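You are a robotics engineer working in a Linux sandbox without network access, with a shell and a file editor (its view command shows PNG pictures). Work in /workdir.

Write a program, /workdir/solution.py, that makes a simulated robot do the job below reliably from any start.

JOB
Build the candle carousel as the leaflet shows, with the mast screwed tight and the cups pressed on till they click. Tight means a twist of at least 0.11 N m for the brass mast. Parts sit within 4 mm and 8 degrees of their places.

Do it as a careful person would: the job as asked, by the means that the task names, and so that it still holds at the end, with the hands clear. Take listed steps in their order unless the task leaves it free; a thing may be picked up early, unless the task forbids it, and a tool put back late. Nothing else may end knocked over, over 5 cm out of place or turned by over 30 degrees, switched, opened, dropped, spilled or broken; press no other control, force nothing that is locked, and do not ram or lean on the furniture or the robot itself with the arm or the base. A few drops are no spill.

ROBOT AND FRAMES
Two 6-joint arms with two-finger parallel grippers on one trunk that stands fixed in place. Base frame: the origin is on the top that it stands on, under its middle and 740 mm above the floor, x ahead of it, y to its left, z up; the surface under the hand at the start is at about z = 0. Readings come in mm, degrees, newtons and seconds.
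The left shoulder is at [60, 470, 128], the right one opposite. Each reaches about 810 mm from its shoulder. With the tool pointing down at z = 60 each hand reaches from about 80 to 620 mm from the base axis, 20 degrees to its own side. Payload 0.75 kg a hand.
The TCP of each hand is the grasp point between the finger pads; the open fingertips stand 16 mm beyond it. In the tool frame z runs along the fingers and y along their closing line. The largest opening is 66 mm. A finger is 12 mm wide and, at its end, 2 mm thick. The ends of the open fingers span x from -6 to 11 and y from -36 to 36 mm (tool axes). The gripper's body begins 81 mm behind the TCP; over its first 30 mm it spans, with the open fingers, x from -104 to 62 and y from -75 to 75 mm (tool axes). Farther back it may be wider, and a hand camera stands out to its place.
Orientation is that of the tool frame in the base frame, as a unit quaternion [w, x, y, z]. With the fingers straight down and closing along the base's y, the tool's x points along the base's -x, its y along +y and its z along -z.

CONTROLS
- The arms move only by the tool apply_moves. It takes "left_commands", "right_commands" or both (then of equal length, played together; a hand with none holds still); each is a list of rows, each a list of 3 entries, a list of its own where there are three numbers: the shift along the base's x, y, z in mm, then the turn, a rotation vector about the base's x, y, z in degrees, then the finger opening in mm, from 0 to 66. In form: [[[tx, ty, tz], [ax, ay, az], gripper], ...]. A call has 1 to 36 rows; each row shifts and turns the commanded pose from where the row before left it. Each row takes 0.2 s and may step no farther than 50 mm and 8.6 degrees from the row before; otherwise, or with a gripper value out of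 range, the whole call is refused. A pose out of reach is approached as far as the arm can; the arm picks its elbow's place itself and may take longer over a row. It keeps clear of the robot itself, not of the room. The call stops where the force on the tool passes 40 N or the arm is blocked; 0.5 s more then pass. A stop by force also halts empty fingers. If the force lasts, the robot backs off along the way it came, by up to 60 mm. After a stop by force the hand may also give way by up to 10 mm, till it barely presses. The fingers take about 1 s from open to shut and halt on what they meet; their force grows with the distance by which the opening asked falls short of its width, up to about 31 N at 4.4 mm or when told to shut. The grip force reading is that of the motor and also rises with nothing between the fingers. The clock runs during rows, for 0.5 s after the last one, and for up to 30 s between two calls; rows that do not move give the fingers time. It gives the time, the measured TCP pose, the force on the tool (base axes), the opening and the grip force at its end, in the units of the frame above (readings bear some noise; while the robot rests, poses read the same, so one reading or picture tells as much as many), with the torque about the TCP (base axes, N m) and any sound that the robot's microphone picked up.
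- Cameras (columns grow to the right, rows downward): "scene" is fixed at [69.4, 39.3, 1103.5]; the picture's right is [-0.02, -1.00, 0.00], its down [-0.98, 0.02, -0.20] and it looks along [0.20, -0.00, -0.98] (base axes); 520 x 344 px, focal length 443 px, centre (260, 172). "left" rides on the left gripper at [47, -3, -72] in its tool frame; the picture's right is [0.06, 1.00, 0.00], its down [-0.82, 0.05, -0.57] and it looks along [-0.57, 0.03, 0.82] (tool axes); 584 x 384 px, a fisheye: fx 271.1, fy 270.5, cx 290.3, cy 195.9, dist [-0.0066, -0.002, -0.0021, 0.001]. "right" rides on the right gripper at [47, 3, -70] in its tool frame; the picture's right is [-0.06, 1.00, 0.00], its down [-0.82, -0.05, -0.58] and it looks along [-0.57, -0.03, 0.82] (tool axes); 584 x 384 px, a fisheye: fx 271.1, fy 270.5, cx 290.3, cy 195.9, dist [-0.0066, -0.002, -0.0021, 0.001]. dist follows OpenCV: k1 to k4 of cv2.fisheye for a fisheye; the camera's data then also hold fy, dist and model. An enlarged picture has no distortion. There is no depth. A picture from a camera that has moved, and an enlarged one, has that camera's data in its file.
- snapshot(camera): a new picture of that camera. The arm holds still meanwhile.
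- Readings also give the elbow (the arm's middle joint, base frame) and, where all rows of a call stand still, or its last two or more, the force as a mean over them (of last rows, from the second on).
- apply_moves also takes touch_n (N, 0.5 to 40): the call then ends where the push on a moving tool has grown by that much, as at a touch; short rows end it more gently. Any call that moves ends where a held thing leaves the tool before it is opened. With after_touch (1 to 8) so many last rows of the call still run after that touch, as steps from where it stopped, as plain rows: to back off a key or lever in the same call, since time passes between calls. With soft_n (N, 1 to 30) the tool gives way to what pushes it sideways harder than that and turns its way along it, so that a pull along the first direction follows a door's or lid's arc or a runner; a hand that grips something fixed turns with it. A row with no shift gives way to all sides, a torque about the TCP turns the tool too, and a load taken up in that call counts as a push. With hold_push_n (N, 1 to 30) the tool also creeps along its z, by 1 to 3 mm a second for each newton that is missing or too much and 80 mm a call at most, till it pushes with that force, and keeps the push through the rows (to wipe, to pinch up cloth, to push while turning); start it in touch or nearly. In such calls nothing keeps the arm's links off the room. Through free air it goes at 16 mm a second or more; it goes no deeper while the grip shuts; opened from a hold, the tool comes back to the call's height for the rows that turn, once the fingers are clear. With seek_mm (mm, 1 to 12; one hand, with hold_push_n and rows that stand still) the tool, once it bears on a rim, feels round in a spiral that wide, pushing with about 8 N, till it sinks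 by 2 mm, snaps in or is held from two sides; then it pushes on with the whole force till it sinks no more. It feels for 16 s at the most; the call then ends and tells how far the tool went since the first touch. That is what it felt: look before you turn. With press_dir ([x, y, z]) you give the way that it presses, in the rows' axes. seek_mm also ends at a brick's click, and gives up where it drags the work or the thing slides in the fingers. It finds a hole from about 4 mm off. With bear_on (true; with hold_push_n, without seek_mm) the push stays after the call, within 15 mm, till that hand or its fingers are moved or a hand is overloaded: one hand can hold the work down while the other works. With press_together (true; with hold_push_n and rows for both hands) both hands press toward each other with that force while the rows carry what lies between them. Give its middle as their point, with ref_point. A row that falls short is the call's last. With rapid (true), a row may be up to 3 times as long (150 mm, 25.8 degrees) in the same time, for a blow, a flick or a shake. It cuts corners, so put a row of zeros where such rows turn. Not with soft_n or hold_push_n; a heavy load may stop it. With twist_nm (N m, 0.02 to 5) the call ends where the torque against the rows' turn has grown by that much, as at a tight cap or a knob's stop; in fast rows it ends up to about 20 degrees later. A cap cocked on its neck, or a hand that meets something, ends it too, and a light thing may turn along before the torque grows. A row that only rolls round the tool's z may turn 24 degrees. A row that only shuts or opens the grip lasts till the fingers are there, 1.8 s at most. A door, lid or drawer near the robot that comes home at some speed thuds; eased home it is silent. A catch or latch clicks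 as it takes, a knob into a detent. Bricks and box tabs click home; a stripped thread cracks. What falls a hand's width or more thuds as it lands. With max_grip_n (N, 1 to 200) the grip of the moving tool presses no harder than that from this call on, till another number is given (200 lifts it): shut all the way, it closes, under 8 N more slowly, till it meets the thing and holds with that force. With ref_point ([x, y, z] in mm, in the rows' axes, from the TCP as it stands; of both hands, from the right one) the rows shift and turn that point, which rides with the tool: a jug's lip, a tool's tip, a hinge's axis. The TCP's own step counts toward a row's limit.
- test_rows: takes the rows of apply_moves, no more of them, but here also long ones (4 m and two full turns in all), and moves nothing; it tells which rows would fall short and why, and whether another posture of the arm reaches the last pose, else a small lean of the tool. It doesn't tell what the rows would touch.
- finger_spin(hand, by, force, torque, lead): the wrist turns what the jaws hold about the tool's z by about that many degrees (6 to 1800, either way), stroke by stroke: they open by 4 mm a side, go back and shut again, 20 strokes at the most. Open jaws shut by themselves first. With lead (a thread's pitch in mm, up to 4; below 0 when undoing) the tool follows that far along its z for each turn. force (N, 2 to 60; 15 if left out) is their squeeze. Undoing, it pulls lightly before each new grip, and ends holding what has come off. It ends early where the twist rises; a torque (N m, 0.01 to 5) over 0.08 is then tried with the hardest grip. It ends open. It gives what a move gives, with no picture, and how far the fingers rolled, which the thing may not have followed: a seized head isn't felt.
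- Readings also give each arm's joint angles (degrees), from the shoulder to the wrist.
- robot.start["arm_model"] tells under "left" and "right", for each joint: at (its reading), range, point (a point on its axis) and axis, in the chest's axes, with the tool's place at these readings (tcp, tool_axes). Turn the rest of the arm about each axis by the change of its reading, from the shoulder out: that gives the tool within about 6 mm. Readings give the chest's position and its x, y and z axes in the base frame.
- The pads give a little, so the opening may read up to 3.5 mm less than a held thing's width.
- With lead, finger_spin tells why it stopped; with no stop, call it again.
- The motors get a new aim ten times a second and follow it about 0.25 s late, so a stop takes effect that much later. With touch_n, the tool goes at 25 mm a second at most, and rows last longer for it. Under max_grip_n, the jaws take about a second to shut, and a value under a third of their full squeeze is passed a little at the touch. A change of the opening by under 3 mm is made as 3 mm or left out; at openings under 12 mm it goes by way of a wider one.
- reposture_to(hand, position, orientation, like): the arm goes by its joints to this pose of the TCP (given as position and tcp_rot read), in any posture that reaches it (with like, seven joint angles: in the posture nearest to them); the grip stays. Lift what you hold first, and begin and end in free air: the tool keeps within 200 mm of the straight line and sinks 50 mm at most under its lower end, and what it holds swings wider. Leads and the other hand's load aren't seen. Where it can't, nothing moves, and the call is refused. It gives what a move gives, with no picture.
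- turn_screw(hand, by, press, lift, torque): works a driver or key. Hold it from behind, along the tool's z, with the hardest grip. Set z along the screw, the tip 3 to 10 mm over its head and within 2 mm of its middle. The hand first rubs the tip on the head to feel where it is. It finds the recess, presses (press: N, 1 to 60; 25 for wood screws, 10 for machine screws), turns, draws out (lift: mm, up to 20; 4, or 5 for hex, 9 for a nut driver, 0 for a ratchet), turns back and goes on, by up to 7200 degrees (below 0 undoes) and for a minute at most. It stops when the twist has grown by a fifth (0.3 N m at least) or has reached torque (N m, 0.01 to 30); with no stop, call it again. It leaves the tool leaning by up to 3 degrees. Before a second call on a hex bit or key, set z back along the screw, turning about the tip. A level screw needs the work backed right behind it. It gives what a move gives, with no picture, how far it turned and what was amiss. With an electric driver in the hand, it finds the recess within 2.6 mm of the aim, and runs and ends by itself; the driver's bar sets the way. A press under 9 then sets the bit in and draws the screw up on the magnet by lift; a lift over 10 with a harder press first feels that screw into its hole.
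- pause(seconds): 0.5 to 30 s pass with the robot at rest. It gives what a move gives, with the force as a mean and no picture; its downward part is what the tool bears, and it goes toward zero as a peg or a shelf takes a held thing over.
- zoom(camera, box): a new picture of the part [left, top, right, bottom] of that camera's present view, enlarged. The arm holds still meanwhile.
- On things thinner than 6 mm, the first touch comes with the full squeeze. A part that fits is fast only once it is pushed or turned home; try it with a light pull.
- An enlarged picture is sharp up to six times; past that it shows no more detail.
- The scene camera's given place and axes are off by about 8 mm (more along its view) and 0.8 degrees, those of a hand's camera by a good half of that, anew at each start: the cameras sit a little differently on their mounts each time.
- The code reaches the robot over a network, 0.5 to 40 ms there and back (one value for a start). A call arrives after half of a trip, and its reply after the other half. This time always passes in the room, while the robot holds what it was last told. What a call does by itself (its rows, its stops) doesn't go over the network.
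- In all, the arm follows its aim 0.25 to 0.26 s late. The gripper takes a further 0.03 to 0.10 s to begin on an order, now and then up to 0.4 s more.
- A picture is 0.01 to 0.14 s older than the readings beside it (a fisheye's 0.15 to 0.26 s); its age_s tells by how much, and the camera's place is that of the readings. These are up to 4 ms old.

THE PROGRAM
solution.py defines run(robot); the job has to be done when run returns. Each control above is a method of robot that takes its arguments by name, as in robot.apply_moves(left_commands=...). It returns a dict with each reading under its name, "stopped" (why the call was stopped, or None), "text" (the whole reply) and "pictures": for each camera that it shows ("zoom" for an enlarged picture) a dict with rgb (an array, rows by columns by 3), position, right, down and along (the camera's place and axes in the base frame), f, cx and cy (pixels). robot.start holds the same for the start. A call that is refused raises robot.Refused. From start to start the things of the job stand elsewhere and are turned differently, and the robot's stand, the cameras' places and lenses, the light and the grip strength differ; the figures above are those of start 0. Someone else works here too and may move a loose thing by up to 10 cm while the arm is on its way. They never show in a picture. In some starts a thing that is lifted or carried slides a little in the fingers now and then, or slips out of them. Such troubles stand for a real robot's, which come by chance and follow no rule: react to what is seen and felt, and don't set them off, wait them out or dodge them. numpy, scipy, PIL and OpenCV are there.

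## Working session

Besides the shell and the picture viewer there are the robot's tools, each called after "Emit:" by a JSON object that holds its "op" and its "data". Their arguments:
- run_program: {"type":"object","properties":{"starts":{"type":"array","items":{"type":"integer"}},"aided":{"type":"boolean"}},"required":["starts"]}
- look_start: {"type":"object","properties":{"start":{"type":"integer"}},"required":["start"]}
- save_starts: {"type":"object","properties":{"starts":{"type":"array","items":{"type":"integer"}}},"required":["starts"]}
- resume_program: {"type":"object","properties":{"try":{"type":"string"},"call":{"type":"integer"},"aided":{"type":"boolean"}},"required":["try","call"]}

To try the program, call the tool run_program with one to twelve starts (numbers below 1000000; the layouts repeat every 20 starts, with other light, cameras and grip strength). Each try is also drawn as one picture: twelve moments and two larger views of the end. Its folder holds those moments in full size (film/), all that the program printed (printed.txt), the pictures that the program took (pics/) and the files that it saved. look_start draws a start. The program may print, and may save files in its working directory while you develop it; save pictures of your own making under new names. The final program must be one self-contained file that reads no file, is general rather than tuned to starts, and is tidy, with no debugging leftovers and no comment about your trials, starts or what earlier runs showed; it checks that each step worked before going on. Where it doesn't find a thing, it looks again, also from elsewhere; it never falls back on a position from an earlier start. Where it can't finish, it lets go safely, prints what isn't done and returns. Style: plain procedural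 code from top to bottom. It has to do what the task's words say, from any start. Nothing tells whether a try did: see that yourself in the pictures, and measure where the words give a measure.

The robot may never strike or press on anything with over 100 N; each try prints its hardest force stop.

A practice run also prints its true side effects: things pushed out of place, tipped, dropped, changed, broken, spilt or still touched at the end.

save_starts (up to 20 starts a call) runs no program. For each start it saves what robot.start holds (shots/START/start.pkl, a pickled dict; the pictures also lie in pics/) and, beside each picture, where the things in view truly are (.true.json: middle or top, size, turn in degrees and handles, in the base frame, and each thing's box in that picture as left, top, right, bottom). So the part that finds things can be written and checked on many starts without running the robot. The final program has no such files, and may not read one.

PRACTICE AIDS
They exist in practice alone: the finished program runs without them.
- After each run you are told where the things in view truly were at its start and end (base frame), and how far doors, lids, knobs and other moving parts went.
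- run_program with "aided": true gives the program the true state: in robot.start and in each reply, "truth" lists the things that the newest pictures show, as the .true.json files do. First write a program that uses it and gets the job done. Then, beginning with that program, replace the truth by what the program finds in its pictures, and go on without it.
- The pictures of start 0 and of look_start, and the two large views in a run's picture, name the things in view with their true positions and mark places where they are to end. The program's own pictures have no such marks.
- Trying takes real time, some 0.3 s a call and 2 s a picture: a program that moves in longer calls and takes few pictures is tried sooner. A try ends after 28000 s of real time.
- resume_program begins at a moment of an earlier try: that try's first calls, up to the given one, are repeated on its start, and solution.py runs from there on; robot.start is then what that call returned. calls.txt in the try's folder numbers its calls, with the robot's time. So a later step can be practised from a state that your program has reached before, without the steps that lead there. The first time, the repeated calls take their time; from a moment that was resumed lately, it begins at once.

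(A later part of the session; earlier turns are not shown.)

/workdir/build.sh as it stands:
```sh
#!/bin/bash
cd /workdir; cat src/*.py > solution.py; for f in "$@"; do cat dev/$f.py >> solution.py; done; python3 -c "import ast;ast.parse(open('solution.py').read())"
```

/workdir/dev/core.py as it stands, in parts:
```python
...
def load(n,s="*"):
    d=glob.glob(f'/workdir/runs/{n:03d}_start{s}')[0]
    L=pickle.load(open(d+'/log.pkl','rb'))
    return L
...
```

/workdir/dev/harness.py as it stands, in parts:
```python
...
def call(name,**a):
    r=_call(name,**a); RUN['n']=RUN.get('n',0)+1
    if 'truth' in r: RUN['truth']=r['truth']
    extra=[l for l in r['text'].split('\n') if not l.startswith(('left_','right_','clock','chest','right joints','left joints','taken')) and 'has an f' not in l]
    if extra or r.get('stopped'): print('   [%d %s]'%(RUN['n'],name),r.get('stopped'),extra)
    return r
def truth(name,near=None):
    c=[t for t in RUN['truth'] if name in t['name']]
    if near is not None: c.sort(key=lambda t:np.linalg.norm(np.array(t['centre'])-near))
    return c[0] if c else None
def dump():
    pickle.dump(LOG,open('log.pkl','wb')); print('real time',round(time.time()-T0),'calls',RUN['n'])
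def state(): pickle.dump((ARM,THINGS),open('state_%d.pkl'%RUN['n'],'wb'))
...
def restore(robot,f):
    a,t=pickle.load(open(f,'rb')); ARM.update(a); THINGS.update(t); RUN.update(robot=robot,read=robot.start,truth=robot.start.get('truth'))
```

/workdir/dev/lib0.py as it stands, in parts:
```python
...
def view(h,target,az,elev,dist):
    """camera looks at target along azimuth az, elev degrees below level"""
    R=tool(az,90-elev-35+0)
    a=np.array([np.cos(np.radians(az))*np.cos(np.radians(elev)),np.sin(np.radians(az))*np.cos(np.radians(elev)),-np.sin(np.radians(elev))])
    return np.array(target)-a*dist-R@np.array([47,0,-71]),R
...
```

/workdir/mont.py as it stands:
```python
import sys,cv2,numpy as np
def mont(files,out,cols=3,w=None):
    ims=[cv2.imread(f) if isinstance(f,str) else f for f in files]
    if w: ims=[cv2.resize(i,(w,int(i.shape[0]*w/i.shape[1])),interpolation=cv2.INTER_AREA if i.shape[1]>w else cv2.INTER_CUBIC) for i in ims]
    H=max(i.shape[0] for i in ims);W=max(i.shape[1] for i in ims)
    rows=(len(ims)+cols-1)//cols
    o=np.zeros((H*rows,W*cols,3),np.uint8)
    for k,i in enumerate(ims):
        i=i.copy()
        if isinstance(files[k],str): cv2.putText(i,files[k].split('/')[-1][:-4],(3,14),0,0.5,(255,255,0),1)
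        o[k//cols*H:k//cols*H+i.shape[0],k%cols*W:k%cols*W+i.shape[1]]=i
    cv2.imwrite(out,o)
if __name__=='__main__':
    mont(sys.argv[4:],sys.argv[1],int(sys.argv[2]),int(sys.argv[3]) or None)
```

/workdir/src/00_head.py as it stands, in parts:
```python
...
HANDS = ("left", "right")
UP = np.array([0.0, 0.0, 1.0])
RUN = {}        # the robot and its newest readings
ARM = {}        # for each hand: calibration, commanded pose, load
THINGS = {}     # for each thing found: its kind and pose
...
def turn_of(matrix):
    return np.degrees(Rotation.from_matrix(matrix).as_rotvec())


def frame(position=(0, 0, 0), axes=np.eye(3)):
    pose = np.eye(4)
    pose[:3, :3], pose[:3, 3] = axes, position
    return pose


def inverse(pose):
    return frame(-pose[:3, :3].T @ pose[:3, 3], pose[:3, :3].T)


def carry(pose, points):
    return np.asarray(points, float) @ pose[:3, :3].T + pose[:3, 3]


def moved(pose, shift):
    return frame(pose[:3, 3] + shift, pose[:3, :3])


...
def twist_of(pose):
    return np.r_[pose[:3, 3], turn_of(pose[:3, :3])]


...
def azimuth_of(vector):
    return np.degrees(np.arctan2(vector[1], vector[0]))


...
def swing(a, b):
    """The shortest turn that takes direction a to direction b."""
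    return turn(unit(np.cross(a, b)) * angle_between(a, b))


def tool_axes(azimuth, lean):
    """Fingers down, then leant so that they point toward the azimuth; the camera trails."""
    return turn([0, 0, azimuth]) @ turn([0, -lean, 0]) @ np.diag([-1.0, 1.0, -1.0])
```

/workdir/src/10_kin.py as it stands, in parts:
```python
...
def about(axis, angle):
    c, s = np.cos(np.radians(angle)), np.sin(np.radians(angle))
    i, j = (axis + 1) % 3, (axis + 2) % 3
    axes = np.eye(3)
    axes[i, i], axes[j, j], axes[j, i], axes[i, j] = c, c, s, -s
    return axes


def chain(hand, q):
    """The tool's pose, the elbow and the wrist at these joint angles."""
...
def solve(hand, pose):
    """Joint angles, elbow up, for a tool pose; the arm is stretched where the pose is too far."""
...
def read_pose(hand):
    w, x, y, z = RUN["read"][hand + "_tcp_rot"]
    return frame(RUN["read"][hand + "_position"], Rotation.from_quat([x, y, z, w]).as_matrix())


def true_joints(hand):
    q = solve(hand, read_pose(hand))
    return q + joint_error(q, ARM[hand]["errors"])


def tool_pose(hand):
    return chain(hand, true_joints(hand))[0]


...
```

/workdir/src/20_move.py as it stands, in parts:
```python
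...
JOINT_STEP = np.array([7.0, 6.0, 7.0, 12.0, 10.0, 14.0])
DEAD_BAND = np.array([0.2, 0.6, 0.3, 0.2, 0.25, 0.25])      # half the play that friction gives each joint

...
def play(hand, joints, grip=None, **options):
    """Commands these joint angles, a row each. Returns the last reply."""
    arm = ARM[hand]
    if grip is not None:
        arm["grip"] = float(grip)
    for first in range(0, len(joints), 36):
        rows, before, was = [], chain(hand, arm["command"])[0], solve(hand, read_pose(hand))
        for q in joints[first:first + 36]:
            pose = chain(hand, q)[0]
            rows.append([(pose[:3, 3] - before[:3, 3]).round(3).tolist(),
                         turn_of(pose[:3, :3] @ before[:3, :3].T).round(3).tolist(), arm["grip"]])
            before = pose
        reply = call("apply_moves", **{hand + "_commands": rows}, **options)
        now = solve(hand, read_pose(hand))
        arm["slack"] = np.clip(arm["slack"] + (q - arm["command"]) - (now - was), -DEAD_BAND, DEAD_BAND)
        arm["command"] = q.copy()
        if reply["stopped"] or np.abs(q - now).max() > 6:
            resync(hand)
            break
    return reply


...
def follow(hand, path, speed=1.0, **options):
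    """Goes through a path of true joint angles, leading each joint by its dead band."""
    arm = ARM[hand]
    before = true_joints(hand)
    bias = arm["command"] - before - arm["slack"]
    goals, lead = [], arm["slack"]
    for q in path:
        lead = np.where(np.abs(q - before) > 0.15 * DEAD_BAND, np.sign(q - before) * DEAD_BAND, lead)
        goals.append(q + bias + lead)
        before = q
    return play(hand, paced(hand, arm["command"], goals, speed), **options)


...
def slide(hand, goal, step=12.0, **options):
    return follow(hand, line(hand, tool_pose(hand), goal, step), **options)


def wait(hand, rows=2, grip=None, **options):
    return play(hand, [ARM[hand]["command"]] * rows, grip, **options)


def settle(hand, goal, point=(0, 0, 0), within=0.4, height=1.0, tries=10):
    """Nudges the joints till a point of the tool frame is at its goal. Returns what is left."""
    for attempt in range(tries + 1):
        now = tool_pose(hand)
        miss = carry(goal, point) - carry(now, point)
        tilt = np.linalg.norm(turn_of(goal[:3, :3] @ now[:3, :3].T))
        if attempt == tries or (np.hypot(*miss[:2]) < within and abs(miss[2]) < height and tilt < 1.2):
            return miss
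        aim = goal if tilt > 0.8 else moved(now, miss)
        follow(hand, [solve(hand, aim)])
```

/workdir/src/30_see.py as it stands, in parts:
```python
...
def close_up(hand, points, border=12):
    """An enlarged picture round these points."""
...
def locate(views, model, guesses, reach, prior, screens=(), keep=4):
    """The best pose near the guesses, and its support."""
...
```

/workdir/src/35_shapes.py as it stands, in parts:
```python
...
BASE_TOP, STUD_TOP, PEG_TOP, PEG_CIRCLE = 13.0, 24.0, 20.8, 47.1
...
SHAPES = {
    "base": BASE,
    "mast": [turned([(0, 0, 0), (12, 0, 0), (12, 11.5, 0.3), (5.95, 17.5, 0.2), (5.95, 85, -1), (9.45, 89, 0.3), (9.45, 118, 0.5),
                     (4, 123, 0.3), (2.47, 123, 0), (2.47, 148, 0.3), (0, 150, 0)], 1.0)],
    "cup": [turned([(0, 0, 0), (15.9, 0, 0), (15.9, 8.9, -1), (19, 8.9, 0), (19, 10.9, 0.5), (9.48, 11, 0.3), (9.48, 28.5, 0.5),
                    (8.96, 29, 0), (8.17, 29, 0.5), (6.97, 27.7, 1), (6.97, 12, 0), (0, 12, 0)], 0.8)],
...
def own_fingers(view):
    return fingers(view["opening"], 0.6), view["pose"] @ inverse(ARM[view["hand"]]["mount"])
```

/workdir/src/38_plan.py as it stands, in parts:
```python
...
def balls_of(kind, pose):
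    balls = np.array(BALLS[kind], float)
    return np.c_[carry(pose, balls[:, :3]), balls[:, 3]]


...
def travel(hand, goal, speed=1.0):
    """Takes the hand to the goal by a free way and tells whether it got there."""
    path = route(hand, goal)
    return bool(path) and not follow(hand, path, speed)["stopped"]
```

View /workdir/view/a.png

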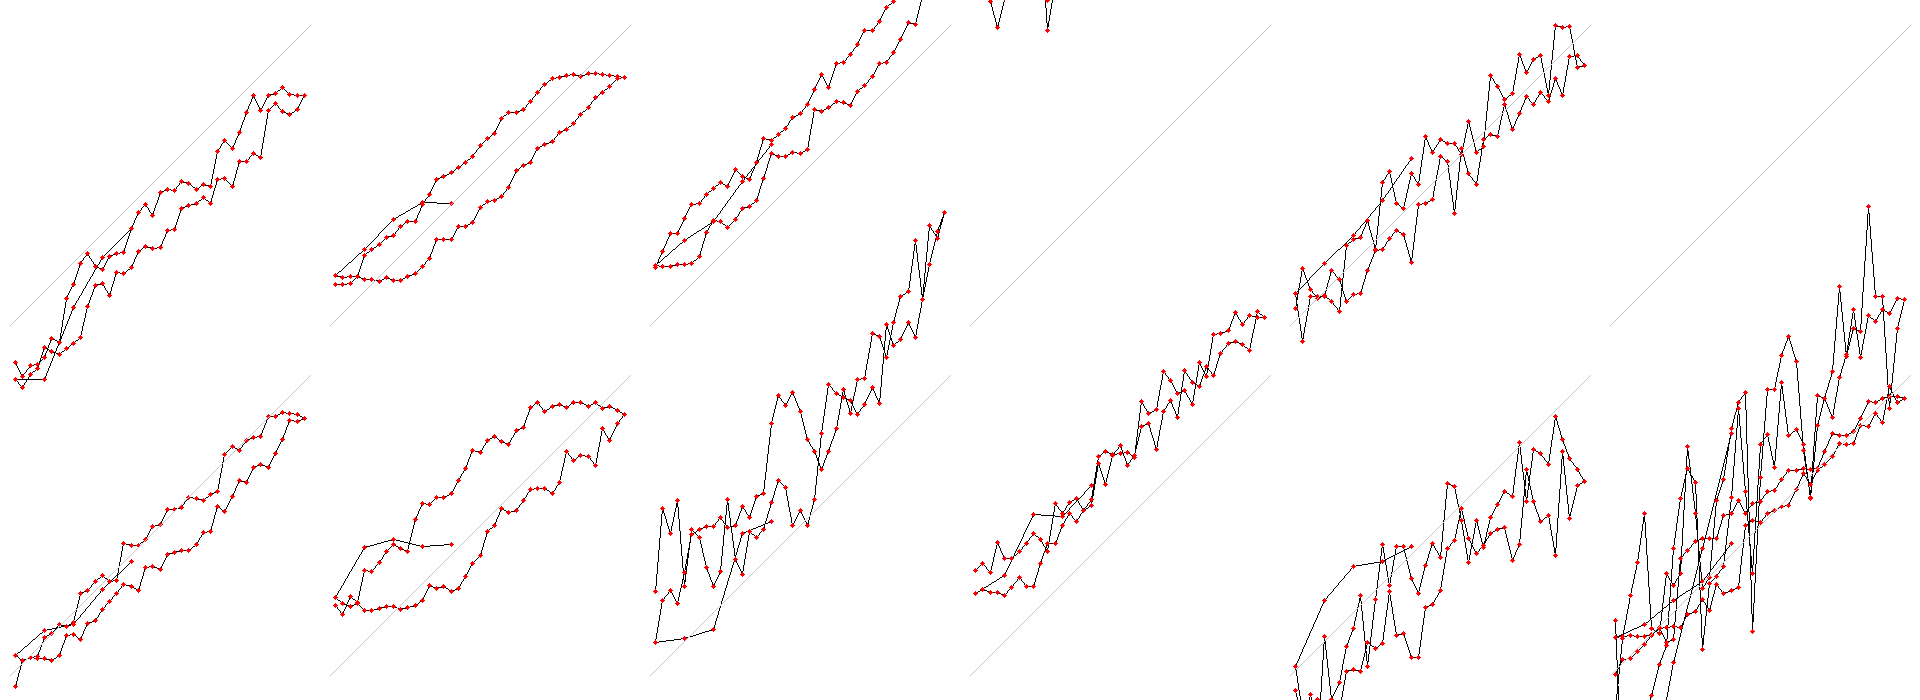

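```bash
cd /workdir/dev; cat > j1.py <<'EOF'
from core import *
O=pickle.load(open('../runs/011_start12/j.pkl','rb'))
half=len(O)//2
for b,part in enumerate((O[:half],O[half:])):
    R=[o for o in part if o[0]=='ramp']
    for k in range(18,45):
        o=R[k]; c=chain('right',o[1])[0]; a=chain('right',o[2])[0]; o2=R[88-k]; a2=chain('right',o2[2])[0]
        print(k,a[:3,3]-c[:3,3],turn_of(a[:3,:3]@c[:3,:3].T),'|',a2[:3,3]-c[:3,3],turn_of(a2[:3,:3]@c[:3,:3].T),'|',c[:3,3])
EOF
python3 j1.py; sed -n 60,64p ../runs/011_start12/calls.txt | cut -c1-400
```

```text
18 [-0.35 -1.12  1.94] [0.3  0.27 0.46] | [ -3.15  -2.52 -11.66] [-1.32  1.3   0.73] | [295.65 -56.28 138.46]
19 [-0.04 -1.87  2.36] [0.35 0.16 0.43] | [ -3.14  -3.27 -11.94] [-1.32  1.28  0.72] | [295.04 -56.53 136.54]
20 [ 0.17 -2.11  3.17] [ 0.6  -0.02  0.36] | [ -3.13  -3.41 -11.13] [-1.49  1.05  0.7 ] | [294.43 -56.79 134.63]
21 [-0.21 -2.54  1.88] [0.23 0.21 0.23] | [ -2.81  -2.94 -10.02] [-1.22  0.92  0.5 ] | [293.81 -57.06 132.72]
22 [ 0.21 -2.17  3.79] [0.44 0.02 0.26] | [ -4.09  -3.47 -10.61] [-1.46  1.27  0.65] | [293.19 -57.33 130.81]
23 [-1.56 -1.29  4.19] [0.56 0.34 0.92] | [ -3.96  -3.29 -10.21] [-1.28  1.3   0.85] | [292.56 -57.61 128.91]
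24 [-0.13 -2.3   3.09] [0.32 0.44 0.29] | [ -3.53  -3.4  -10.61] [-1.4   1.13  0.6 ] | [291.93 -57.9  127.01]
25 [ 0.3  -1.9   3.88] [0.46 0.25 0.14] | [ -3.4   -3.3  -10.42] [-1.27  1.18  0.53] | [291.3  -58.2  125.12]
26 [ 0.33 -2.3   3.77] [0.65 0.   0.32] | [ -3.67  -3.6  -10.63] [-1.22  1.31  0.56] | [290.67 -58.5  123.23]
27 [-0.23 -2.88  3.85] [0.35 0.11 0.22] | [ -2.93  -3.98 -11.85] [-1.36  1.1   0.46] | [290.03 -58.82 121.35]
28 [ 0.51 -2.16  4.43] [ 0.56 -0.08  0.26] | [ -2.79  -3.56 -10.77] [-1.31  1.23  0.5 ] | [289.39 -59.14 119.47]
29 [ 0.16 -1.54  3.11] [0.67 0.24 0.2 ] | [ -2.24  -3.94 -10.09] [-1.1   1.03  0.54] | [288.74 -59.46 117.59]
30 [-0.39 -1.8   3.18] [0.4  0.28 0.52] | [-2.39 -3.5  -8.92] [-0.87  1.14  0.5 ] | [288.09 -59.8  115.72]
31 [ 0.16 -1.46  4.55] [0.53 0.17 0.67] | [ -2.84  -5.16 -10.25] [-1.43  1.35  0.59] | [287.44 -60.14 113.85]
32 [ 0.01 -1.41  3.32] [0.45 0.15 0.48] | [ -3.49  -4.41 -10.28] [-1.36  1.21  0.61] | [286.79 -60.49 111.98]
33 [ 0.17 -2.05  3.47] [0.31 0.18 0.45] | [ -3.73  -4.25 -10.53] [-1.23  1.26  0.54] | [286.13 -60.85 110.13]
34 [ 1.13 -1.79  4.63] [0.68 0.11 0.27] | [-2.87 -4.29 -9.87] [-1.2   1.13  0.61] | [285.47 -61.21 108.27]
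35 [ 0.89 -2.11  3.98] [ 0.49 -0.    0.2 ] | [-3.31 -4.91 -9.32] [-1.31  1.18  0.48] | [284.81 -61.59 106.42]
36 [ 0.16 -1.73  4.73] [0.7  0.37 0.17] | [-3.64 -4.43 -8.37] [-1.13  0.98  0.62] | [284.14 -61.97 104.57]
37 [ 0.42 -1.55  4.97] [0.77 0.23 0.19] | [-4.08 -4.25 -7.33] [-0.96  1.05  0.44] | [283.48 -62.35 102.73]
38 [ 0.8  -2.25  4.21] [0.63 0.26 0.16] | [-3.7  -4.55 -5.99] [-0.73  1.15  0.4 ] | [282.8  -62.75 100.89]
39 [-0.33 -1.65  4.04] [0.72 0.17 0.04] | [-3.13 -3.15 -4.16] [-0.29  0.79  0.49] | [282.13 -63.15  99.06]
40 [-0.65 -1.44  3.87] [0.49 0.08 0.5 ] | [-3.15 -3.84 -3.03] [-0.47  0.97  0.33] | [281.45 -63.56  97.23]
41 [-0.37 -2.32  3.09] [0.49 0.07 0.49] | [-2.77 -3.42 -1.31] [-0.25  0.78  0.37] | [280.77 -63.98  95.41]
42 [-1.49 -2.39  3.01] [0.48 0.57 0.55] | [-1.89 -3.39  0.41] [-0.04  0.63  0.36] | [280.09 -64.41  93.59]
43 [-0.31 -2.26  3.52] [0.52 0.33 0.38] | [-0.91 -2.16  2.92] [0.52 0.33 0.38] | [279.41 -64.84  91.78]
44 [-0.22 -1.72  4.83] [0.74 0.15 0.42] | [-0.22 -1.72  4.83] [0.74 0.15 0.42] | [278.72 -65.28  89.97]
18 [ 0.38 -0.49  0.05] [0.36 0.18 0.06] | [ -1.22  -0.49 -15.65] [-1.55  1.3  -0.29] | [313.62   8.89 159.35]
19 [ 0.31 -0.18  1.27] [0.53 0.11 0.22] | [ -2.49   0.32 -14.33] [-1.43  1.08 -0.24] | [312.89   8.88 157.53]
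20 [ 0.43 -1.36  0.29] [0.41 0.16 0.21] | [ -1.77   0.54 -14.81] [-1.24  1.01 -0.23] | [312.17   8.86 155.71]
21 [ 0.16 -1.74 -0.09] [0.45 0.4  0.2 ] | [ -2.04   0.86 -16.69] [-1.2   1.26 -0.28] | [311.44   8.84 153.89]
22 [-0.51 -2.22 -0.08] [ 0.14  0.34 -0.22] | [ -2.01   0.58 -16.78] [-1.33  1.31 -0.14] | [310.71   8.82 152.08]
23 [-0.57 -2.18 -1.56] [ 0.07  0.54 -0.23] | [ -1.77   1.52 -16.46] [-1.25  1.19 -0.13] | [309.97   8.78 150.26]
24 [ 0.17 -1.94 -0.26] [ 0.26  0.48 -0.22] | [ -1.13   1.56 -15.16] [-1.02  1.03 -0.12] | [309.23   8.74 148.46]
25 [ 0.4  -1.9  -1.55] [-0.07  0.43 -0.23] | [ -2.1    0.5  -14.85] [-1.44  1.18 -0.14] | [308.5    8.7  146.65]
26 [ 0.85 -1.54 -0.45] [ 0.11  0.37 -0.22] | [ -1.55  -0.14 -15.15] [-1.51  1.13 -0.14] | [307.75   8.64 144.85]
27 [ 0.69 -1.38 -0.95] [ 0.05  0.57 -0.23] | [ -2.61  -0.38 -15.95] [-1.37  1.42 -0.15] | [307.01   8.58 143.05]
28 [ 1.54 -1.02  0.74] [ 0.43  0.34 -0.22] | [ -2.26  -0.42 -16.16] [-1.24  1.21 -0.14] | [306.26   8.52 141.26]
29 [ 2.39 -1.24  0.94] [ 0.46  0.08 -0.31] | [ -2.01  -1.24 -16.56] [-1.51  1.31 -0.15] | [305.51   8.44 139.46]
30 [ 1.04 -1.66 -1.38] [ 0.2   0.44 -0.33] | [ -1.56   0.04 -15.28] [-0.96  1.3  -0.14] | [304.76   8.36 137.68]
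31 [ 1.69 -1.08 -0.49] [ 0.38  0.38 -0.23] | [ -1.31  -0.58 -17.19] [-1.34  1.35 -0.1 ] | [304.01   8.28 135.89]
32 [ 0.85 -1.48 -0.61] [ 0.21  0.28 -0.18] | [ -0.45  -0.48 -15.61] [-1.21  1.14 -0.09] | [303.25   8.18 134.11]
33 [ 0.8  -1.08  0.97] [ 0.56  0.42 -0.23] | [ -2.2    0.12 -12.43] [-0.98  0.98  0.02] | [302.5    8.08 132.33]
34 [ 0.76 -1.08  1.34] [ 0.68  0.21 -0.17] | [ -1.74  -0.08 -12.56] [-1.    0.82 -0.07] | [301.74   7.98 130.56]
35 [ 0.53 -0.87  1.21] [ 0.61  0.16 -0.17] | [ -2.17  -0.67 -10.29] [-0.95  1.07 -0.08] | [300.97   7.87 128.79]
36 [ 0.29 -2.05 -1.72] [-0.06  0.58 -0.2 ] | [ -2.01  -1.15 -12.02] [-0.97  0.93  0.03] | [300.21   7.75 127.02]
37 [ 0.36 -1.72 -0.26] [ 0.23  0.32 -0.08] | [ -2.74  -1.32 -10.16] [-0.93  1.18  0.01] | [299.44   7.62 125.26]
38 [ 0.33 -1.49 -0.7 ] [ 0.37  0.36 -0.18] | [-2.07 -1.19 -8.6 ] [-0.69  1.01 -0.08] | [298.67   7.49 123.5 ]
39 [ 0.9  -1.65  0.96] [ 0.56  0.31 -0.18] | [-2.6  -0.65 -7.04] [-0.46  0.85 -0.07] | [297.9    7.35 121.74]
40 [ 0.67 -1.51  1.61] [ 0.8   0.15 -0.16] | [-2.63 -1.21 -5.09] [-0.47  0.95 -0.07] | [297.13   7.21 119.99]
41 [ 0.14 -2.16 -0.44] [ 0.07  0.43 -0.03] | [-2.06 -1.56 -4.24] [-0.33  0.75 -0.06] | [296.36   7.06 118.24]
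42 [-0.18 -1.9  -0.2 ] [ 0.36  0.16 -0.17] | [-1.68 -1.9  -4.8 ] [-0.29  0.75 -0.06] | [295.58   6.9  116.5 ]
43 [-0.5  -1.94 -1.06] [ 0.25  0.48 -0.04] | [-1.1  -2.54 -3.86] [-0.21  0.64 -0.05] | [294.8    6.74 114.76]
44 [-0.22 -2.67 -2.32] [ 0.03  0.49 -0.04] | [-0.22 -2.67 -2.32] [ 0.03  0.49 -0.04] | [294.02   6.57 113.02]
60 73.1 s apply_moves
61 73.8 s apply_moves
62 74.5 s apply_moves
63 75.2 s apply_moves
64 76.1 s apply_moves
```

```bash
cd /workdir; python3 - <<'EOF'
s=open('src/20_move.py').read()
s=s.replace("DEAD_BAND = np.array([0.2, 0.6, 0.3, 0.2, 0.25, 0.25])      # half the play that friction gives each joint",
"DEAD_BAND = np.array([0.11, 0.7, 0.17, 0.1, 0.17, 0.1])     # half the play that friction gives each joint\nNIMBLE = np.array([0.1, 0.05, 0.15, 0.6, 0.6, 0.6])         # how readily each joint is used for small corrections")
s=s.replace('''        rows, before, was = [], chain(hand, arm["command"])[0], solve(hand, read_pose(hand))
        for q in joints[first:first + 36]:
            pose = chain(hand, q)[0]
''','''        rows, before = [], chain(hand, arm["command"])[0]
        for q in joints[first:first + 36]:
            arm["slack"] = np.clip(arm["slack"] + q - arm["command"], -DEAD_BAND, DEAD_BAND)
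            arm["command"], pose = q.copy(), chain(hand, q)[0]
''')
s=s.replace('''        now = solve(hand, read_pose(hand))
        arm["slack"] = np.clip(arm["slack"] + (q - arm["command"]) - (now - was), -DEAD_BAND, DEAD_BAND)
        arm["command"] = q.copy()
        if reply["stopped"] or np.abs(q - now).max() > 6:
''','''        if reply["stopped"] or np.linalg.norm(before[:3, 3] - read_pose(hand)[:3, 3]) > 45:
''')
i=s.index('def settle')
s=s[:i]+'''def settle(hand, goal, point=(0, 0, 0), within=0.5, height=1.5, tries=6):
    """Nudges the joints till a point of the tool frame is at its goal. Returns what is left."""
    def error(q):
        pose = chain(hand, q)[0]
        return np.r_[carry(goal, point) - carry(pose, point), turn_of(goal[:3, :3] @ pose[:3, :3].T)]

    scale = np.array([0.15, 0.15, 0.4 * height, 0.8, 0.8, 0.8])
    for attempt in range(tries + 1):
        q = true_joints(hand)
        miss = error(q)
        if attempt == tries or (np.hypot(*miss[:2]) < within and abs(miss[2]) < height and np.linalg.norm(miss[3:]) < 1.5):
            return miss[:3]
        slopes = np.stack([miss - error(q + 0.01 * one) for one in np.eye(6)], 1) / 0.01 / scale[:, None]
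        change = np.linalg.solve(slopes.T @ slopes + np.diag(NIMBLE**-2), slopes.T @ (miss / scale))
        follow(hand, [q + change])

'''
s=s.replace("np.abs(q - before) > 0.15 * DEAD_BAND","np.abs(q - before) > 0.03 + 0.2 * DEAD_BAND")
open('src/20_move.py','w').write(s)
EOF
cat > dev/e1.py <<'EOF'
def run(robot):
    restore(robot,'/workdir/runs/010_start12/state_50.pkl')
    h='right'; rng=np.random.default_rng(0); np.set_printoptions(precision=1)
    for i in range(10):
        T=frame([300+rng.uniform(-40,40),-40+rng.uniform(-40,40),130],tool_axes(rng.uniform(20,70),rng.uniform(0,45)))
        travel(h,moved(T,[0,0,30])); slide(h,T); n=RUN['n']; m0=T[:3,3]-tool_pose(h)[:3,3]
        out=[]
        for k in range(5): out.append(settle(h,T,tries=1,within=0.3).round(1))
        print(m0,*out)
        out=[]
        for k in range(1,4):
            slide(h,moved(T,[0,0,-4*k])); out.append((moved(T,[0,0,-4*k])-tool_pose(h))[:3,3].round(1))
        print('    down',*out, solve(h,T))
EOF
./build.sh harness e1
```

```text
(no output)
```

Emit:
{"op": "resume_program", "data": {"try": "runs/010_start12", "call": 50, "aided": true}}

```text
start 12: the program ran to its end; ended at 144 s after 88 calls; force stops 0; side effects: none; picture: runs/012_start12/film.png
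truly, at the start (base frame, mm): chime candle middle [375.0, -140.0, 53.0], turned -90.0 degrees; chime candle middle [375.0, -190.0, 53.0], turned -90.0 degrees; chime candle middle [375.0, -240.0, 53.0], turned -90.0 degrees; brass fan wheel middle [355.0, 245.0, 29.0], turned -90.0 degrees; red star middle [215.0, 250.0, 43.0], turned -90.0 degrees; brass mast middle [245.0, 145.0, 84.0], turned -90.0 degrees; brass candle cup middle [300.0, -194.0, 24.0], turned 49.0 degrees; brass candle cup middle [160.0, -222.0, 24.0], turned -33.0 degrees; brass candle cup middle [185.0, -45.0, 24.0], turned 60.0 degrees; red iron base middle [305.0, 10.0, 21.0], turned -90.0 degrees; green work board middle [395.0, 10.0, 18.0], turned -90.0 degrees; leaflet middle [549.0, 10.0, 142.0], turned -90.0 degrees
truly, at the end (base frame, mm): chime candle middle [375.0, -140.0, 53.0], turned -90.0 degrees; chime candle middle [375.0, -190.0, 53.0], turned -90.0 degrees; chime candle middle [375.0, -240.0, 53.0], turned -90.0 degrees; brass fan wheel middle [355.0, 245.0, 29.0], turned -90.0 degrees; red star middle [215.0, 250.0, 43.0], turned -90.0 degrees; brass mast middle [245.0, 145.0, 84.0], turned -90.0 degrees; brass candle cup middle [300.0, -194.0, 24.0], turned 49.0 degrees; brass candle cup middle [160.0, -222.0, 24.0], turned -33.0 degrees; brass candle cup middle [185.0, -45.0, 24.0], turned 60.0 degrees; red iron base middle [305.0, 10.0, 21.0], turned -90.0 degrees; green work board middle [395.0, 10.0, 18.0], turned -90.0 degrees; leaflet middle [549.0, 10.0, 142.0], turned -90.0 degrees
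[-0.9 -1.3 -3.6] [-0.2  0.1  1.3] [-0.2  0.1  1.3] [-0.2  0.1  1.3] [-0.2  0.1  1.3] [-0.2  0.1  1.3]
    down [-0.3  0.2  1.9] [-1.4 -0.7 -1.3] [ 0.   0.1 -0.2] [58.8 25.4 72.8 -0.5 81.1 36.8]
[ 1.1 -0.2 -1.7] [-0.7  1.   0.5] [-1.6  0.6  0.1] [1.3 0.7 1.7] [ 0.1 -0.3  0.5] [0.9 1.1 1.6]
    down [-0.8 -0.9 -1.7] [-0.6 -1.8 -2.1] [0.6 0.4 0.3] [ 62.7  16.8  92.6 -10.7  38.8  18.8]
[ 0.  -1.4 -0.7] [ 1.1  0.2 -0.4] [0.3 0.4 2.3] [-0.1 -0.1  2.4] [-0.3 -0.3  1.9] [-0.3 -0.3  1.8]
    down [-1.  -1.7 -1.7] [-0.1 -0.2 -0.1] [ 0.2  0.6 -0.1] [62.4 35.9 55.3 -0.  88.7  1.6]
[ 3.2  0.1 -0.1] [0.6 0.6 1.2] [-0.7  1.   2.3] [-0.6 -0.5  0.3] [-0.4 -0.7  0.4] [ 0.7 -0.   0.7]
    down [-1.  -0.9 -2. ] [-0.3 -0.1 -0. ] [-0.2  0.3  0.9] [55.6 19.1 83.1  0.1 69.9 -0.9]
[-1.5 -1.7 -6.6] [-0.5 -0.4 -2. ] [0.5 1.5 2.1] [0.2 0.5 2.2] [0.1 0.4 2.2] [0.1 0.6 0.8]
    down [-0.2 -1.3  0.3] [-0.1  0.  -2.7] [ 0.5 -1.5 -2.3] [61.4 20.  83.5 -9.7 59.7 30.1]
[1.9 0.7 3.5] [1.  0.7 2.7] [0.3 0.9 2.4] [-0.9  0.4  0.9] [-1.   0.5  1. ] [0.6 0.3 1.7]
    down [ 0.5 -0.  -2.6] [-0.3 -1.7 -2. ] [-0.8 -0.1 -0.1] [ 65.8   3.3 110.1  -9.6  38.4  18.3]
[-1.2 -1.3 -3.3] [-0.1  0.5 -0. ] [ 0.6 -0.3  0.2] [ 0.5 -0.3  0.6] [ 0.5 -0.4  0.6] [-0.5  0.   1.3]
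    down [-0.5 -0.7  0.2] [ 0.8 -0.2 -1.6] [ 0.5 -0.5  0.9] [ 55.2   6.  113.2  30.6  20.2 -39.7]
[ 1.1 -1.7 -4.5] [-0.3  0.1 -0.3] [-0.3  0.1 -0.3] [-0.3  0.1 -0.3] [-0.3  0.1 -0.3] [-0.3  0.1 -0.3]
    down [-1.   1.1  0.3] [-0.9 -0.5 -0. ] [-0.2  0.2  0.1] [60.8 19.9 83.4 -2.2 59.3  7.2]
[ 0.8  0.6 -4.7] [-0.2 -0.1 -1.5] [-0.2 -0.1 -1.5] [-0.2 -0.1 -1.5] [-0.2 -0.1 -1.5] [-0.2 -0.1 -1.5]
    down [0.8 1.4 2. ] [-2.  -0.4 -2.4] [-0.1  0.5  1.3] [66.7 19.5 83.3 -5.4 64.2 22.3]
[-2.5 -2.4 -2.7] [-0.8  0.4 -0.1] [-0.1  0.7  0.1] [0.6 0.7 0.5] [ 0.3 -0.2  0.5] [ 0.3 -0.1  0.6]
    down [-1.4  0.6 -0.5] [-0.3 -0.1 -2.7] [ 0.9  0.1 -0.4] [62.1 22.5 79.1  1.4 62.4 -5.1]
```

```bash
cd /workdir; cat > src/50_handle.py <<'EOF'
# ---------------------------------------------------------------- looking at one thing

def pose_of(name):
    for hand in HANDS:
        if ARM[hand]["load"] == name:
            return tool_pose(hand) @ THINGS[name]["in hand"]
    return THINGS[name]["pose"]


def screens_for(view, name):
    return [own_fingers(view)] + [(SHAPES[thing["kind"]], pose_of(other)) for other, thing in THINGS.items()
                                  if other not in (name, "base")]


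def extent(name):
    balls = balls_of(THINGS[name]["kind"], pose_of(name))
    return np.vstack([balls[:, :3] + balls[:, 3:] * way for way in np.vstack([np.eye(3), -np.eye(3)])])


def sight(view, name, reach, leeway):
    """Where the view shows a thing that is near its known place, and how well."""
    pose = pose_of(name)
    return locate([view], SHAPES[THINGS[name]["kind"]], [pose], reach, (pose, pose, leeway), screens_for(view, name))


def sight_load(view, name):
    """Measures how the thing sits in the hand."""
    pose, tool, thing = pose_of(name), tool_pose(view["hand"]), THINGS[name]
    pivot = tool @ frame(GRIPS[thing["kind"]]["pinch"])
    pose, support = locate([view], SHAPES[thing["kind"]], [pose], 6, (pivot, pose, [3, 1, 3, 1, 5, 3]), screens_for(view, name))
    if support > 0.4:
        thing["in hand"] = inverse(tool) @ pose
    return support


# ---------------------------------------------------------------- gripping

GRIPS = {"mast": {"height": 96, "pinch": (0, 0, 12), "open": 44},
         "cup": {"height": 17.5, "pinch": (2.5, 0, 13), "open": 42},
         "candle": {"height": 56, "pinch": (2, 0, 9), "open": 34},
         "fan": {"height": 27, "pinch": (2, 0, 12), "open": 42},
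         "star": {"height": 35, "pinch": (2, 0, 10), "open": 34}}


def grip_pose(kind, pose, azimuth, lean):
    axes = swing(UP, pose[:3, 2]) @ tool_axes(azimuth, lean)
    return frame(carry(pose, GRIPS[kind]["height"] * UP) - axes @ GRIPS[kind]["pinch"], axes)


def backed(pose, distance):
    return moved(pose, -distance * pose[:3, 2])


def upright_over(hand, seat, azimuth):
    """The tool pose that holds the load upright at the seat, with the hand turned to the azimuth."""
    held = inverse(THINGS[ARM[hand]["load"]]["in hand"])
    spin = azimuth - (azimuth_of(held[:3, 1]) - 90)
    return frame(seat, about(2, spin)) @ held


EOF
cat > dev/e4.py <<'EOF'
def show(tag,h):
    r=RUN['read']; print('%s: open %.1f grip %.1f F %s T %s'%(tag,r[h+'_gripper_width'],r[h+'_finger_force'],r[h+'_force'],r[h+'_wrist_torque']))
def pick(h,name,az,lean,lift=45,force=200):
    th=THINGS[name]; k=th['kind']; RUN['tag']='pick '+name
    G=grip_pose(k,th['pose'],az,lean); ARM[h]['grip']=GRIPS[k]['open']
    print('travel',travel(h,backed(G,45))); wait(h,1)
    p,s=sight(close_up(h,extent(name)),name,15,[10,10,3,3,3,5]); print('sight',twist_of(inverse(th['pose'])@p),'%.2f'%s); th['pose']=p
    G=grip_pose(k,th['pose'],az,lean)
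    slide(h,backed(G,10)); slide(h,G); print('settle',settle(h,G,GRIPS[k]['pinch'],0.8,1.0))
    p,s=sight(close_up(h,extent(name)),name,5,[5,5,3,3,3,5]); print('sight',twist_of(inverse(th['pose'])@p),'%.2f'%s); th['pose']=p
    th['in hand']=inverse(tool_pose(h))@p; print('before',twist_of(th['in hand']))
    wait(h,1,0,max_grip_n=force); wait(h,2); show('shut',h); ARM[h]['load']=name
    s=sight_load(close_up(h,extent(name)),name); print('shut  ',twist_of(th['in hand']),'%.2f'%s)
    slide(h,moved(tool_pose(h),[0,0,lift]),speed=0.4); show('lifted',h)
    s=sight_load(close_up(h,extent(name)),name); print('lifted',twist_of(th['in hand']),'%.2f'%s)
def hover(h,seat,az,gap):
    name=ARM[h]['load']; th=THINGS[name]; RUN['tag']='hover '+name
    print('travel',travel(h,upright_over(h,carry(THINGS['base']['pose'],seat)+[0,0,gap+20],az))); wait(h,1)
    s=sight_load(close_up(h,extent(name)),name); print('hover ',twist_of(th['in hand']),'%.2f'%s)
    B=THINGS['base']['pose']
    p,s=sight(close_up(h,extent('base')),'base',5,[3,3,1,.2,.2,1]); print('base',twist_of(inverse(B)@p),'%.2f'%s)
    G=upright_over(h,carry(p,seat)+[0,0,gap],az)
    slide(h,moved(G,[0,0,6])); slide(h,G); print('settle',settle(h,G,th['in hand'][:3,3],0.5,1.5))
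    return p
def where(h,B,tag=''):
    P=inverse(B)@pose_of(ARM[h]['load']); print(tag,'part in base',P[:3,3],'tilt',np.degrees(P[:2,2])); show(tag,h)
EOF
cat > dev/x.py <<'EOF'
def run(robot):
    restore(robot,'/workdir/runs/010_start12/state_50.pkl')
    h='left'
    pick(h,'mast',-60,0,lift=40)
    B=hover(h,[0,0,STUD_TOP],-60,4); THINGS['B']={'kind':'block','pose':frame([0,0,-500]),'B':B}
    where(h,B); state()
    r=wait(h,4,hold_push_n=6,press_dir=[0,0,-1]); print(r['text']); where(h,B)
    s=sight_load(close_up(h,extent('mast')),'mast'); where(h,B,'%.2f'%s); state()
    for i in range(3):
        r=call('finger_spin',hand=h,by=720,force=25,torque=0.16,lead=1.0); print(r['text']); print(tool_pose(h)[:3,3],truth('mast'))
    dump()
EOF
./build.sh harness e4 x
```

```text
(no output)
```

Emit:
{"op": "resume_program", "data": {"try": "runs/010_start12", "call": 50, "aided": true}}

```text
start 12: the program ran to its end; ended at 274 s after 32 calls; force stops 0; side effects: none; picture: runs/013_start12/film.png
truly, at the start (base frame, mm): chime candle middle [375.0, -140.0, 53.0], turned -90.0 degrees; chime candle middle [375.0, -190.0, 53.0], turned -90.0 degrees; chime candle middle [375.0, -240.0, 53.0], turned -90.0 degrees; brass fan wheel middle [355.0, 245.0, 29.0], turned -90.0 degrees; red star middle [215.0, 250.0, 43.0], turned -90.0 degrees; brass mast middle [245.0, 145.0, 84.0], turned -90.0 degrees; brass candle cup middle [300.0, -194.0, 24.0], turned 49.0 degrees; brass candle cup middle [160.0, -222.0, 24.0], turned -33.0 degrees; brass candle cup middle [185.0, -45.0, 24.0], turned 60.0 degrees; red iron base middle [305.0, 10.0, 21.0], turned -90.0 degrees; green work board middle [395.0, 10.0, 18.0], turned -90.0 degrees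; leaflet middle [549.0, 10.0, 142.0], turned -90.0 degrees
truly, at the end (base frame, mm): chime candle middle [375.0, -140.0, 53.0], turned -90.0 degrees; chime candle middle [375.0, -190.0, 53.0], turned -90.0 degrees; chime candle middle [375.0, -240.0, 53.0], turned -90.0 degrees; brass fan wheel middle [355.0, 245.0, 29.0], turned -90.0 degrees; red star middle [215.0, 250.0, 43.0], turned -90.0 degrees; brass mast middle [302.0, 10.0, 100.0], turned 27.0 degrees; brass candle cup middle [300.0, -194.0, 24.0], turned 49.0 degrees; brass candle cup middle [160.0, -222.0, 24.0], turned -33.0 degrees; brass candle cup middle [185.0, -45.0, 24.0], turned 59.0 degrees; red iron base middle [302.0, 10.0, 21.0], turned -93.0 degrees; green work board middle [395.0, 10.0, 18.0], turned -90.0 degrees; leaflet middle [549.0, 10.0, 142.0], turned -90.0 degrees
4, -2.5, 97.8, 3.7]
right_elbow: [35.0, -485.0, 432.9]
chest position: [-0.1, -0.1, 128.0]
chest axes: [[1.0, 0.0, 0.0], [0.0, 1.0, 0.0], [0.0, 0.0, 1.0]]
fingers rolled: 250.0
strokes: 6
stopped: the arm has no room for the strokes
[307.56  11.95 123.93] {'name': 'brass mast', 'centre': [303.0, 10.0, 101.0], 'size': [24.0, 24.0, 150.0], 'yaw': 23.0, 'tilt': 0, 'foot_top_z': [26.0, 176.0]}
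   [31 finger_spin] None ['fingers rolled: 167.0', 'strokes: 4']
clock: 211.3
left_position: [304.7, 11.9, 113.7]
left_tcp_rot: [-0.023, 0.944, -0.33, 0.011]
left_force: [1.3, -3.0, 1.1]
left_mean force: [1.92, -3.59, 1.52]
left_wrist_torque: [0.03, -0.02, 0.01]
left_gripper_width: 66.1
left_finger_force: 0.1
left_joint angles: [63.0, 35.7, 0.0, 58.9, -2.8, 86.3, -155.4]
left_elbow: [161.0, 270.8, 336.9]
right_position: [294.8, -337.0, 276.1]
right_tcp_rot: [0.011, -0.235, 0.972, -0.019]
right_force: [0.5, 0.3, -0.1]
right_mean force: [-0.09, -0.06, -0.09]
right_wrist_torque: [0.01, 0.01, 0.02]
right_gripper_width: 65.5
right_finger_force: 0.2
right_joint angles: [31.3, -16.7, 0.0, 98.4, -2.5, 97.8, 3.7]
right_elbow: [35.0, -485.0, 432.9]
chest position: [-0.1, -0.1, 128.0]
chest axes: [[1.0, 0.0, 0.0], [0.0, 1.0, 0.0], [0.0, 0.0, 1.0]]
fingers rolled: 167.0
strokes: 4
[308.57  10.75 115.07] {'name': 'brass mast', 'centre': [302.0, 10.0, 101.0], 'size': [24.0, 24.0, 150.0], 'yaw': -142.0, 'tilt': 0, 'foot_top_z': [26.0, 176.0]}
   [32 finger_spin] None ['fingers rolled: 195.0', 'strokes: 6']
clock: 274.2
left_position: [303.2, 12.7, 118.5]
left_tcp_rot: [-0.03, 0.949, -0.315, 0.011]
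left_force: [1.6, -1.8, 0.7]
left_mean force: [2.05, -3.66, 0.76]
left_wrist_torque: [0.13, 0.1, 0.02]
left_gripper_width: 44.4
left_finger_force: 0.1
left_joint angles: [63.3, 35.8, 0.0, 57.8, -3.3, 87.9, -153.4]
left_elbow: [161.1, 269.9, 336.9]
right_position: [294.8, -337.0, 276.1]
right_tcp_rot: [0.011, -0.236, 0.972, -0.019]
right_force: [-0.5, 0.9, -0.3]
right_mean force: [0.18, -0.13, 0.04]
right_wrist_torque: [-0.01, 0.01, 0.02]
right_gripper_width: 65.5
right_finger_force: 0.0
right_joint angles: [31.3, -16.7, 0.0, 98.4, -2.5, 97.8, 3.7]
right_elbow: [35.0, -485.0, 432.9]
chest position: [-0.1, -0.1, 128.0]
chest axes: [[1.0, 0.0, 0.0], [0.0, 1.0, 0.0], [0.0, 0.0, 1.0]]
fingers rolled: 195.0
strokes: 6
[307.02  11.57 119.79] {'name': 'brass mast', 'centre': [302.0, 10.0, 100.0], 'size': [24.0, 24.0, 150.0], 'yaw': 27.0, 'tilt': 0, 'foot_top_z': [25.0, 175.0]}
real time 206 calls 32
```

```bash
cd /workdir; grep -v -E '^(right_|chest|left_elbow)' runs/013_start12/printed.txt | head -70; cat runs/013_start12/calls.txt | tail -8
```

```text
travel True
sight [-0.36 -0.13  1.12  0.03 -0.15 -0.  ] 0.83
settle [ 0.4  -0.51  0.69]
sight [ 0.15 -0.49 -0.07  0.06  0.03 -0.  ] 0.83
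before [  -0.71   -0.5   107.39  -89.98 -155.41   -0.13]
shut: open 18.3 grip 31.9 F [-0.2, 1.3, -0.3] T [0.03, 0.0, 0.01]
shut   [  -0.26   -0.62  107.71  -89.96 -155.28   -0.3 ] 0.90
lifted: open 18.3 grip 32.0 F [0.1, -0.2, -6.1] T [-0.16, -0.15, 0.03]
lifted [  -1.1    -0.52  107.75  -90.18 -155.65   -0.61] 0.88
travel True
hover  [  -1.01   -0.54  107.68  -90.17 -155.64   -0.6 ] 0.89
base [ 0.34 -0.21  0.47  0.   -0.03 -0.02] 0.91
settle [ 0.36 -0.09 -0.24]
 part in base [-0.36  0.09 28.24] tilt [0.23 0.14]
: open 18.3 grip 32.1 F [8.2, -14.9, 1.0] T [0.04, 0.05, 0.04]
clock: 88.7
left_position: [306.9, 12.5, 134.6]
left_tcp_rot: [0.001, 0.51, 0.86, 0.014]
left_force: [8.1, -15.5, 0.1]
left_mean force: [8.54, -16.16, 1.07]
left_wrist_torque: [0.22, 0.16, 0.01]
left_gripper_width: 18.3
left_finger_force: 31.6
left_joint angles: [62.2, 35.4, 0.0, 55.3, -1.5, 90.1, 0.9]
left joints allow a turn about the tool's z of: [170.0, -170.0]
 part in base [-0.46 -0.25 18.25] tilt [0.19 0.29]
: open 18.3 grip 31.6 F [8.1, -15.5, 0.1] T [0.22, 0.16, 0.01]
0.90 part in base [-0.18  0.24 18.26] tilt [ 0.04 -0.03]
0.90: open 18.3 grip 31.6 F [8.1, -15.5, 0.1] T [0.22, 0.16, 0.01]
   [30 finger_spin] the arm has no room for the strokes ['fingers rolled: 250.0', 'strokes: 6', 'stopped: the arm has no room for the strokes']
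clock: 140.9
left_position: [303.7, 13.1, 122.5]
left_tcp_rot: [-0.019, 0.94, -0.339, 0.005]
left_force: [0.8, -0.5, -0.5]
left_wrist_torque: [-0.09, -0.02, 0.01]
left_gripper_width: 18.3
left_finger_force: 24.7
left_joint angles: [62.7, 35.2, 0.0, 58.0, -2.1, 87.9, -157.0]
fingers rolled: 250.0
strokes: 6
stopped: the arm has no room for the strokes
[307.56  11.95 123.93] {'name': 'brass mast', 'centre': [303.0, 10.0, 101.0], 'size': [24.0, 24.0, 150.0], 'yaw': 23.0, 'tilt': 0, 'foot_top_z': [26.0, 176.0]}
   [31 finger_spin] None ['fingers rolled: 167.0', 'strokes: 4']
clock: 211.3
left_position: [304.7, 11.9, 113.7]
left_tcp_rot: [-0.023, 0.944, -0.33, 0.011]
left_force: [1.3, -3.0, 1.1]
left_mean force: [1.92, -3.59, 1.52]
left_wrist_torque: [0.03, -0.02, 0.01]
left_gripper_width: 66.1
left_finger_force: 0.1
left_joint angles: [63.0, 35.7, 0.0, 58.9, -2.8, 86.3, -155.4]
fingers rolled: 167.0
strokes: 4
[308.57  10.75 115.07] {'name': 'brass mast', 'centre': [302.0, 10.0, 101.0], 'size': [24.0, 24.0, 150.0], 'yaw': -142.0, 'tilt': 0, 'foot_top_z': [26.0, 176.0]}
   [32 finger_spin] None ['fingers rolled: 195.0', 'strokes: 6']
clock: 274.2
left_position: [303.2, 12.7, 118.5]
left_tcp_rot: [-0.03, 0.949, -0.315, 0.011]
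left_force: [1.6, -1.8, 0.7]
left_mean force: [2.05, -3.66, 0.76]
left_wrist_torque: [0.13, 0.1, 0.02]
left_gripper_width: 44.4
left_finger_force: 0.1
left_joint angles: [63.3, 35.8, 0.0, 57.8, -3.3, 87.9, -153.4]
fingers rolled: 195.0
strokes: 6
[307.02  11.57 119.79] {'name': 'brass mast', 'centre': [302.0, 10.0, 100.0], 'size': [24.0, 24.0, 150.0], 'yaw': 27.0, 'tilt': 0, 'foot_top_z': [25.0, 175.0]}
real time 206 calls 32
75 86.0 s apply_moves
76 86.7 s apply_moves
77 87.4 s apply_moves
78 88.7 s apply_moves
79 88.8 s zoom
80 140.9 s finger_spin
81 211.3 s finger_spin
82 274.2 s finger_spin
```

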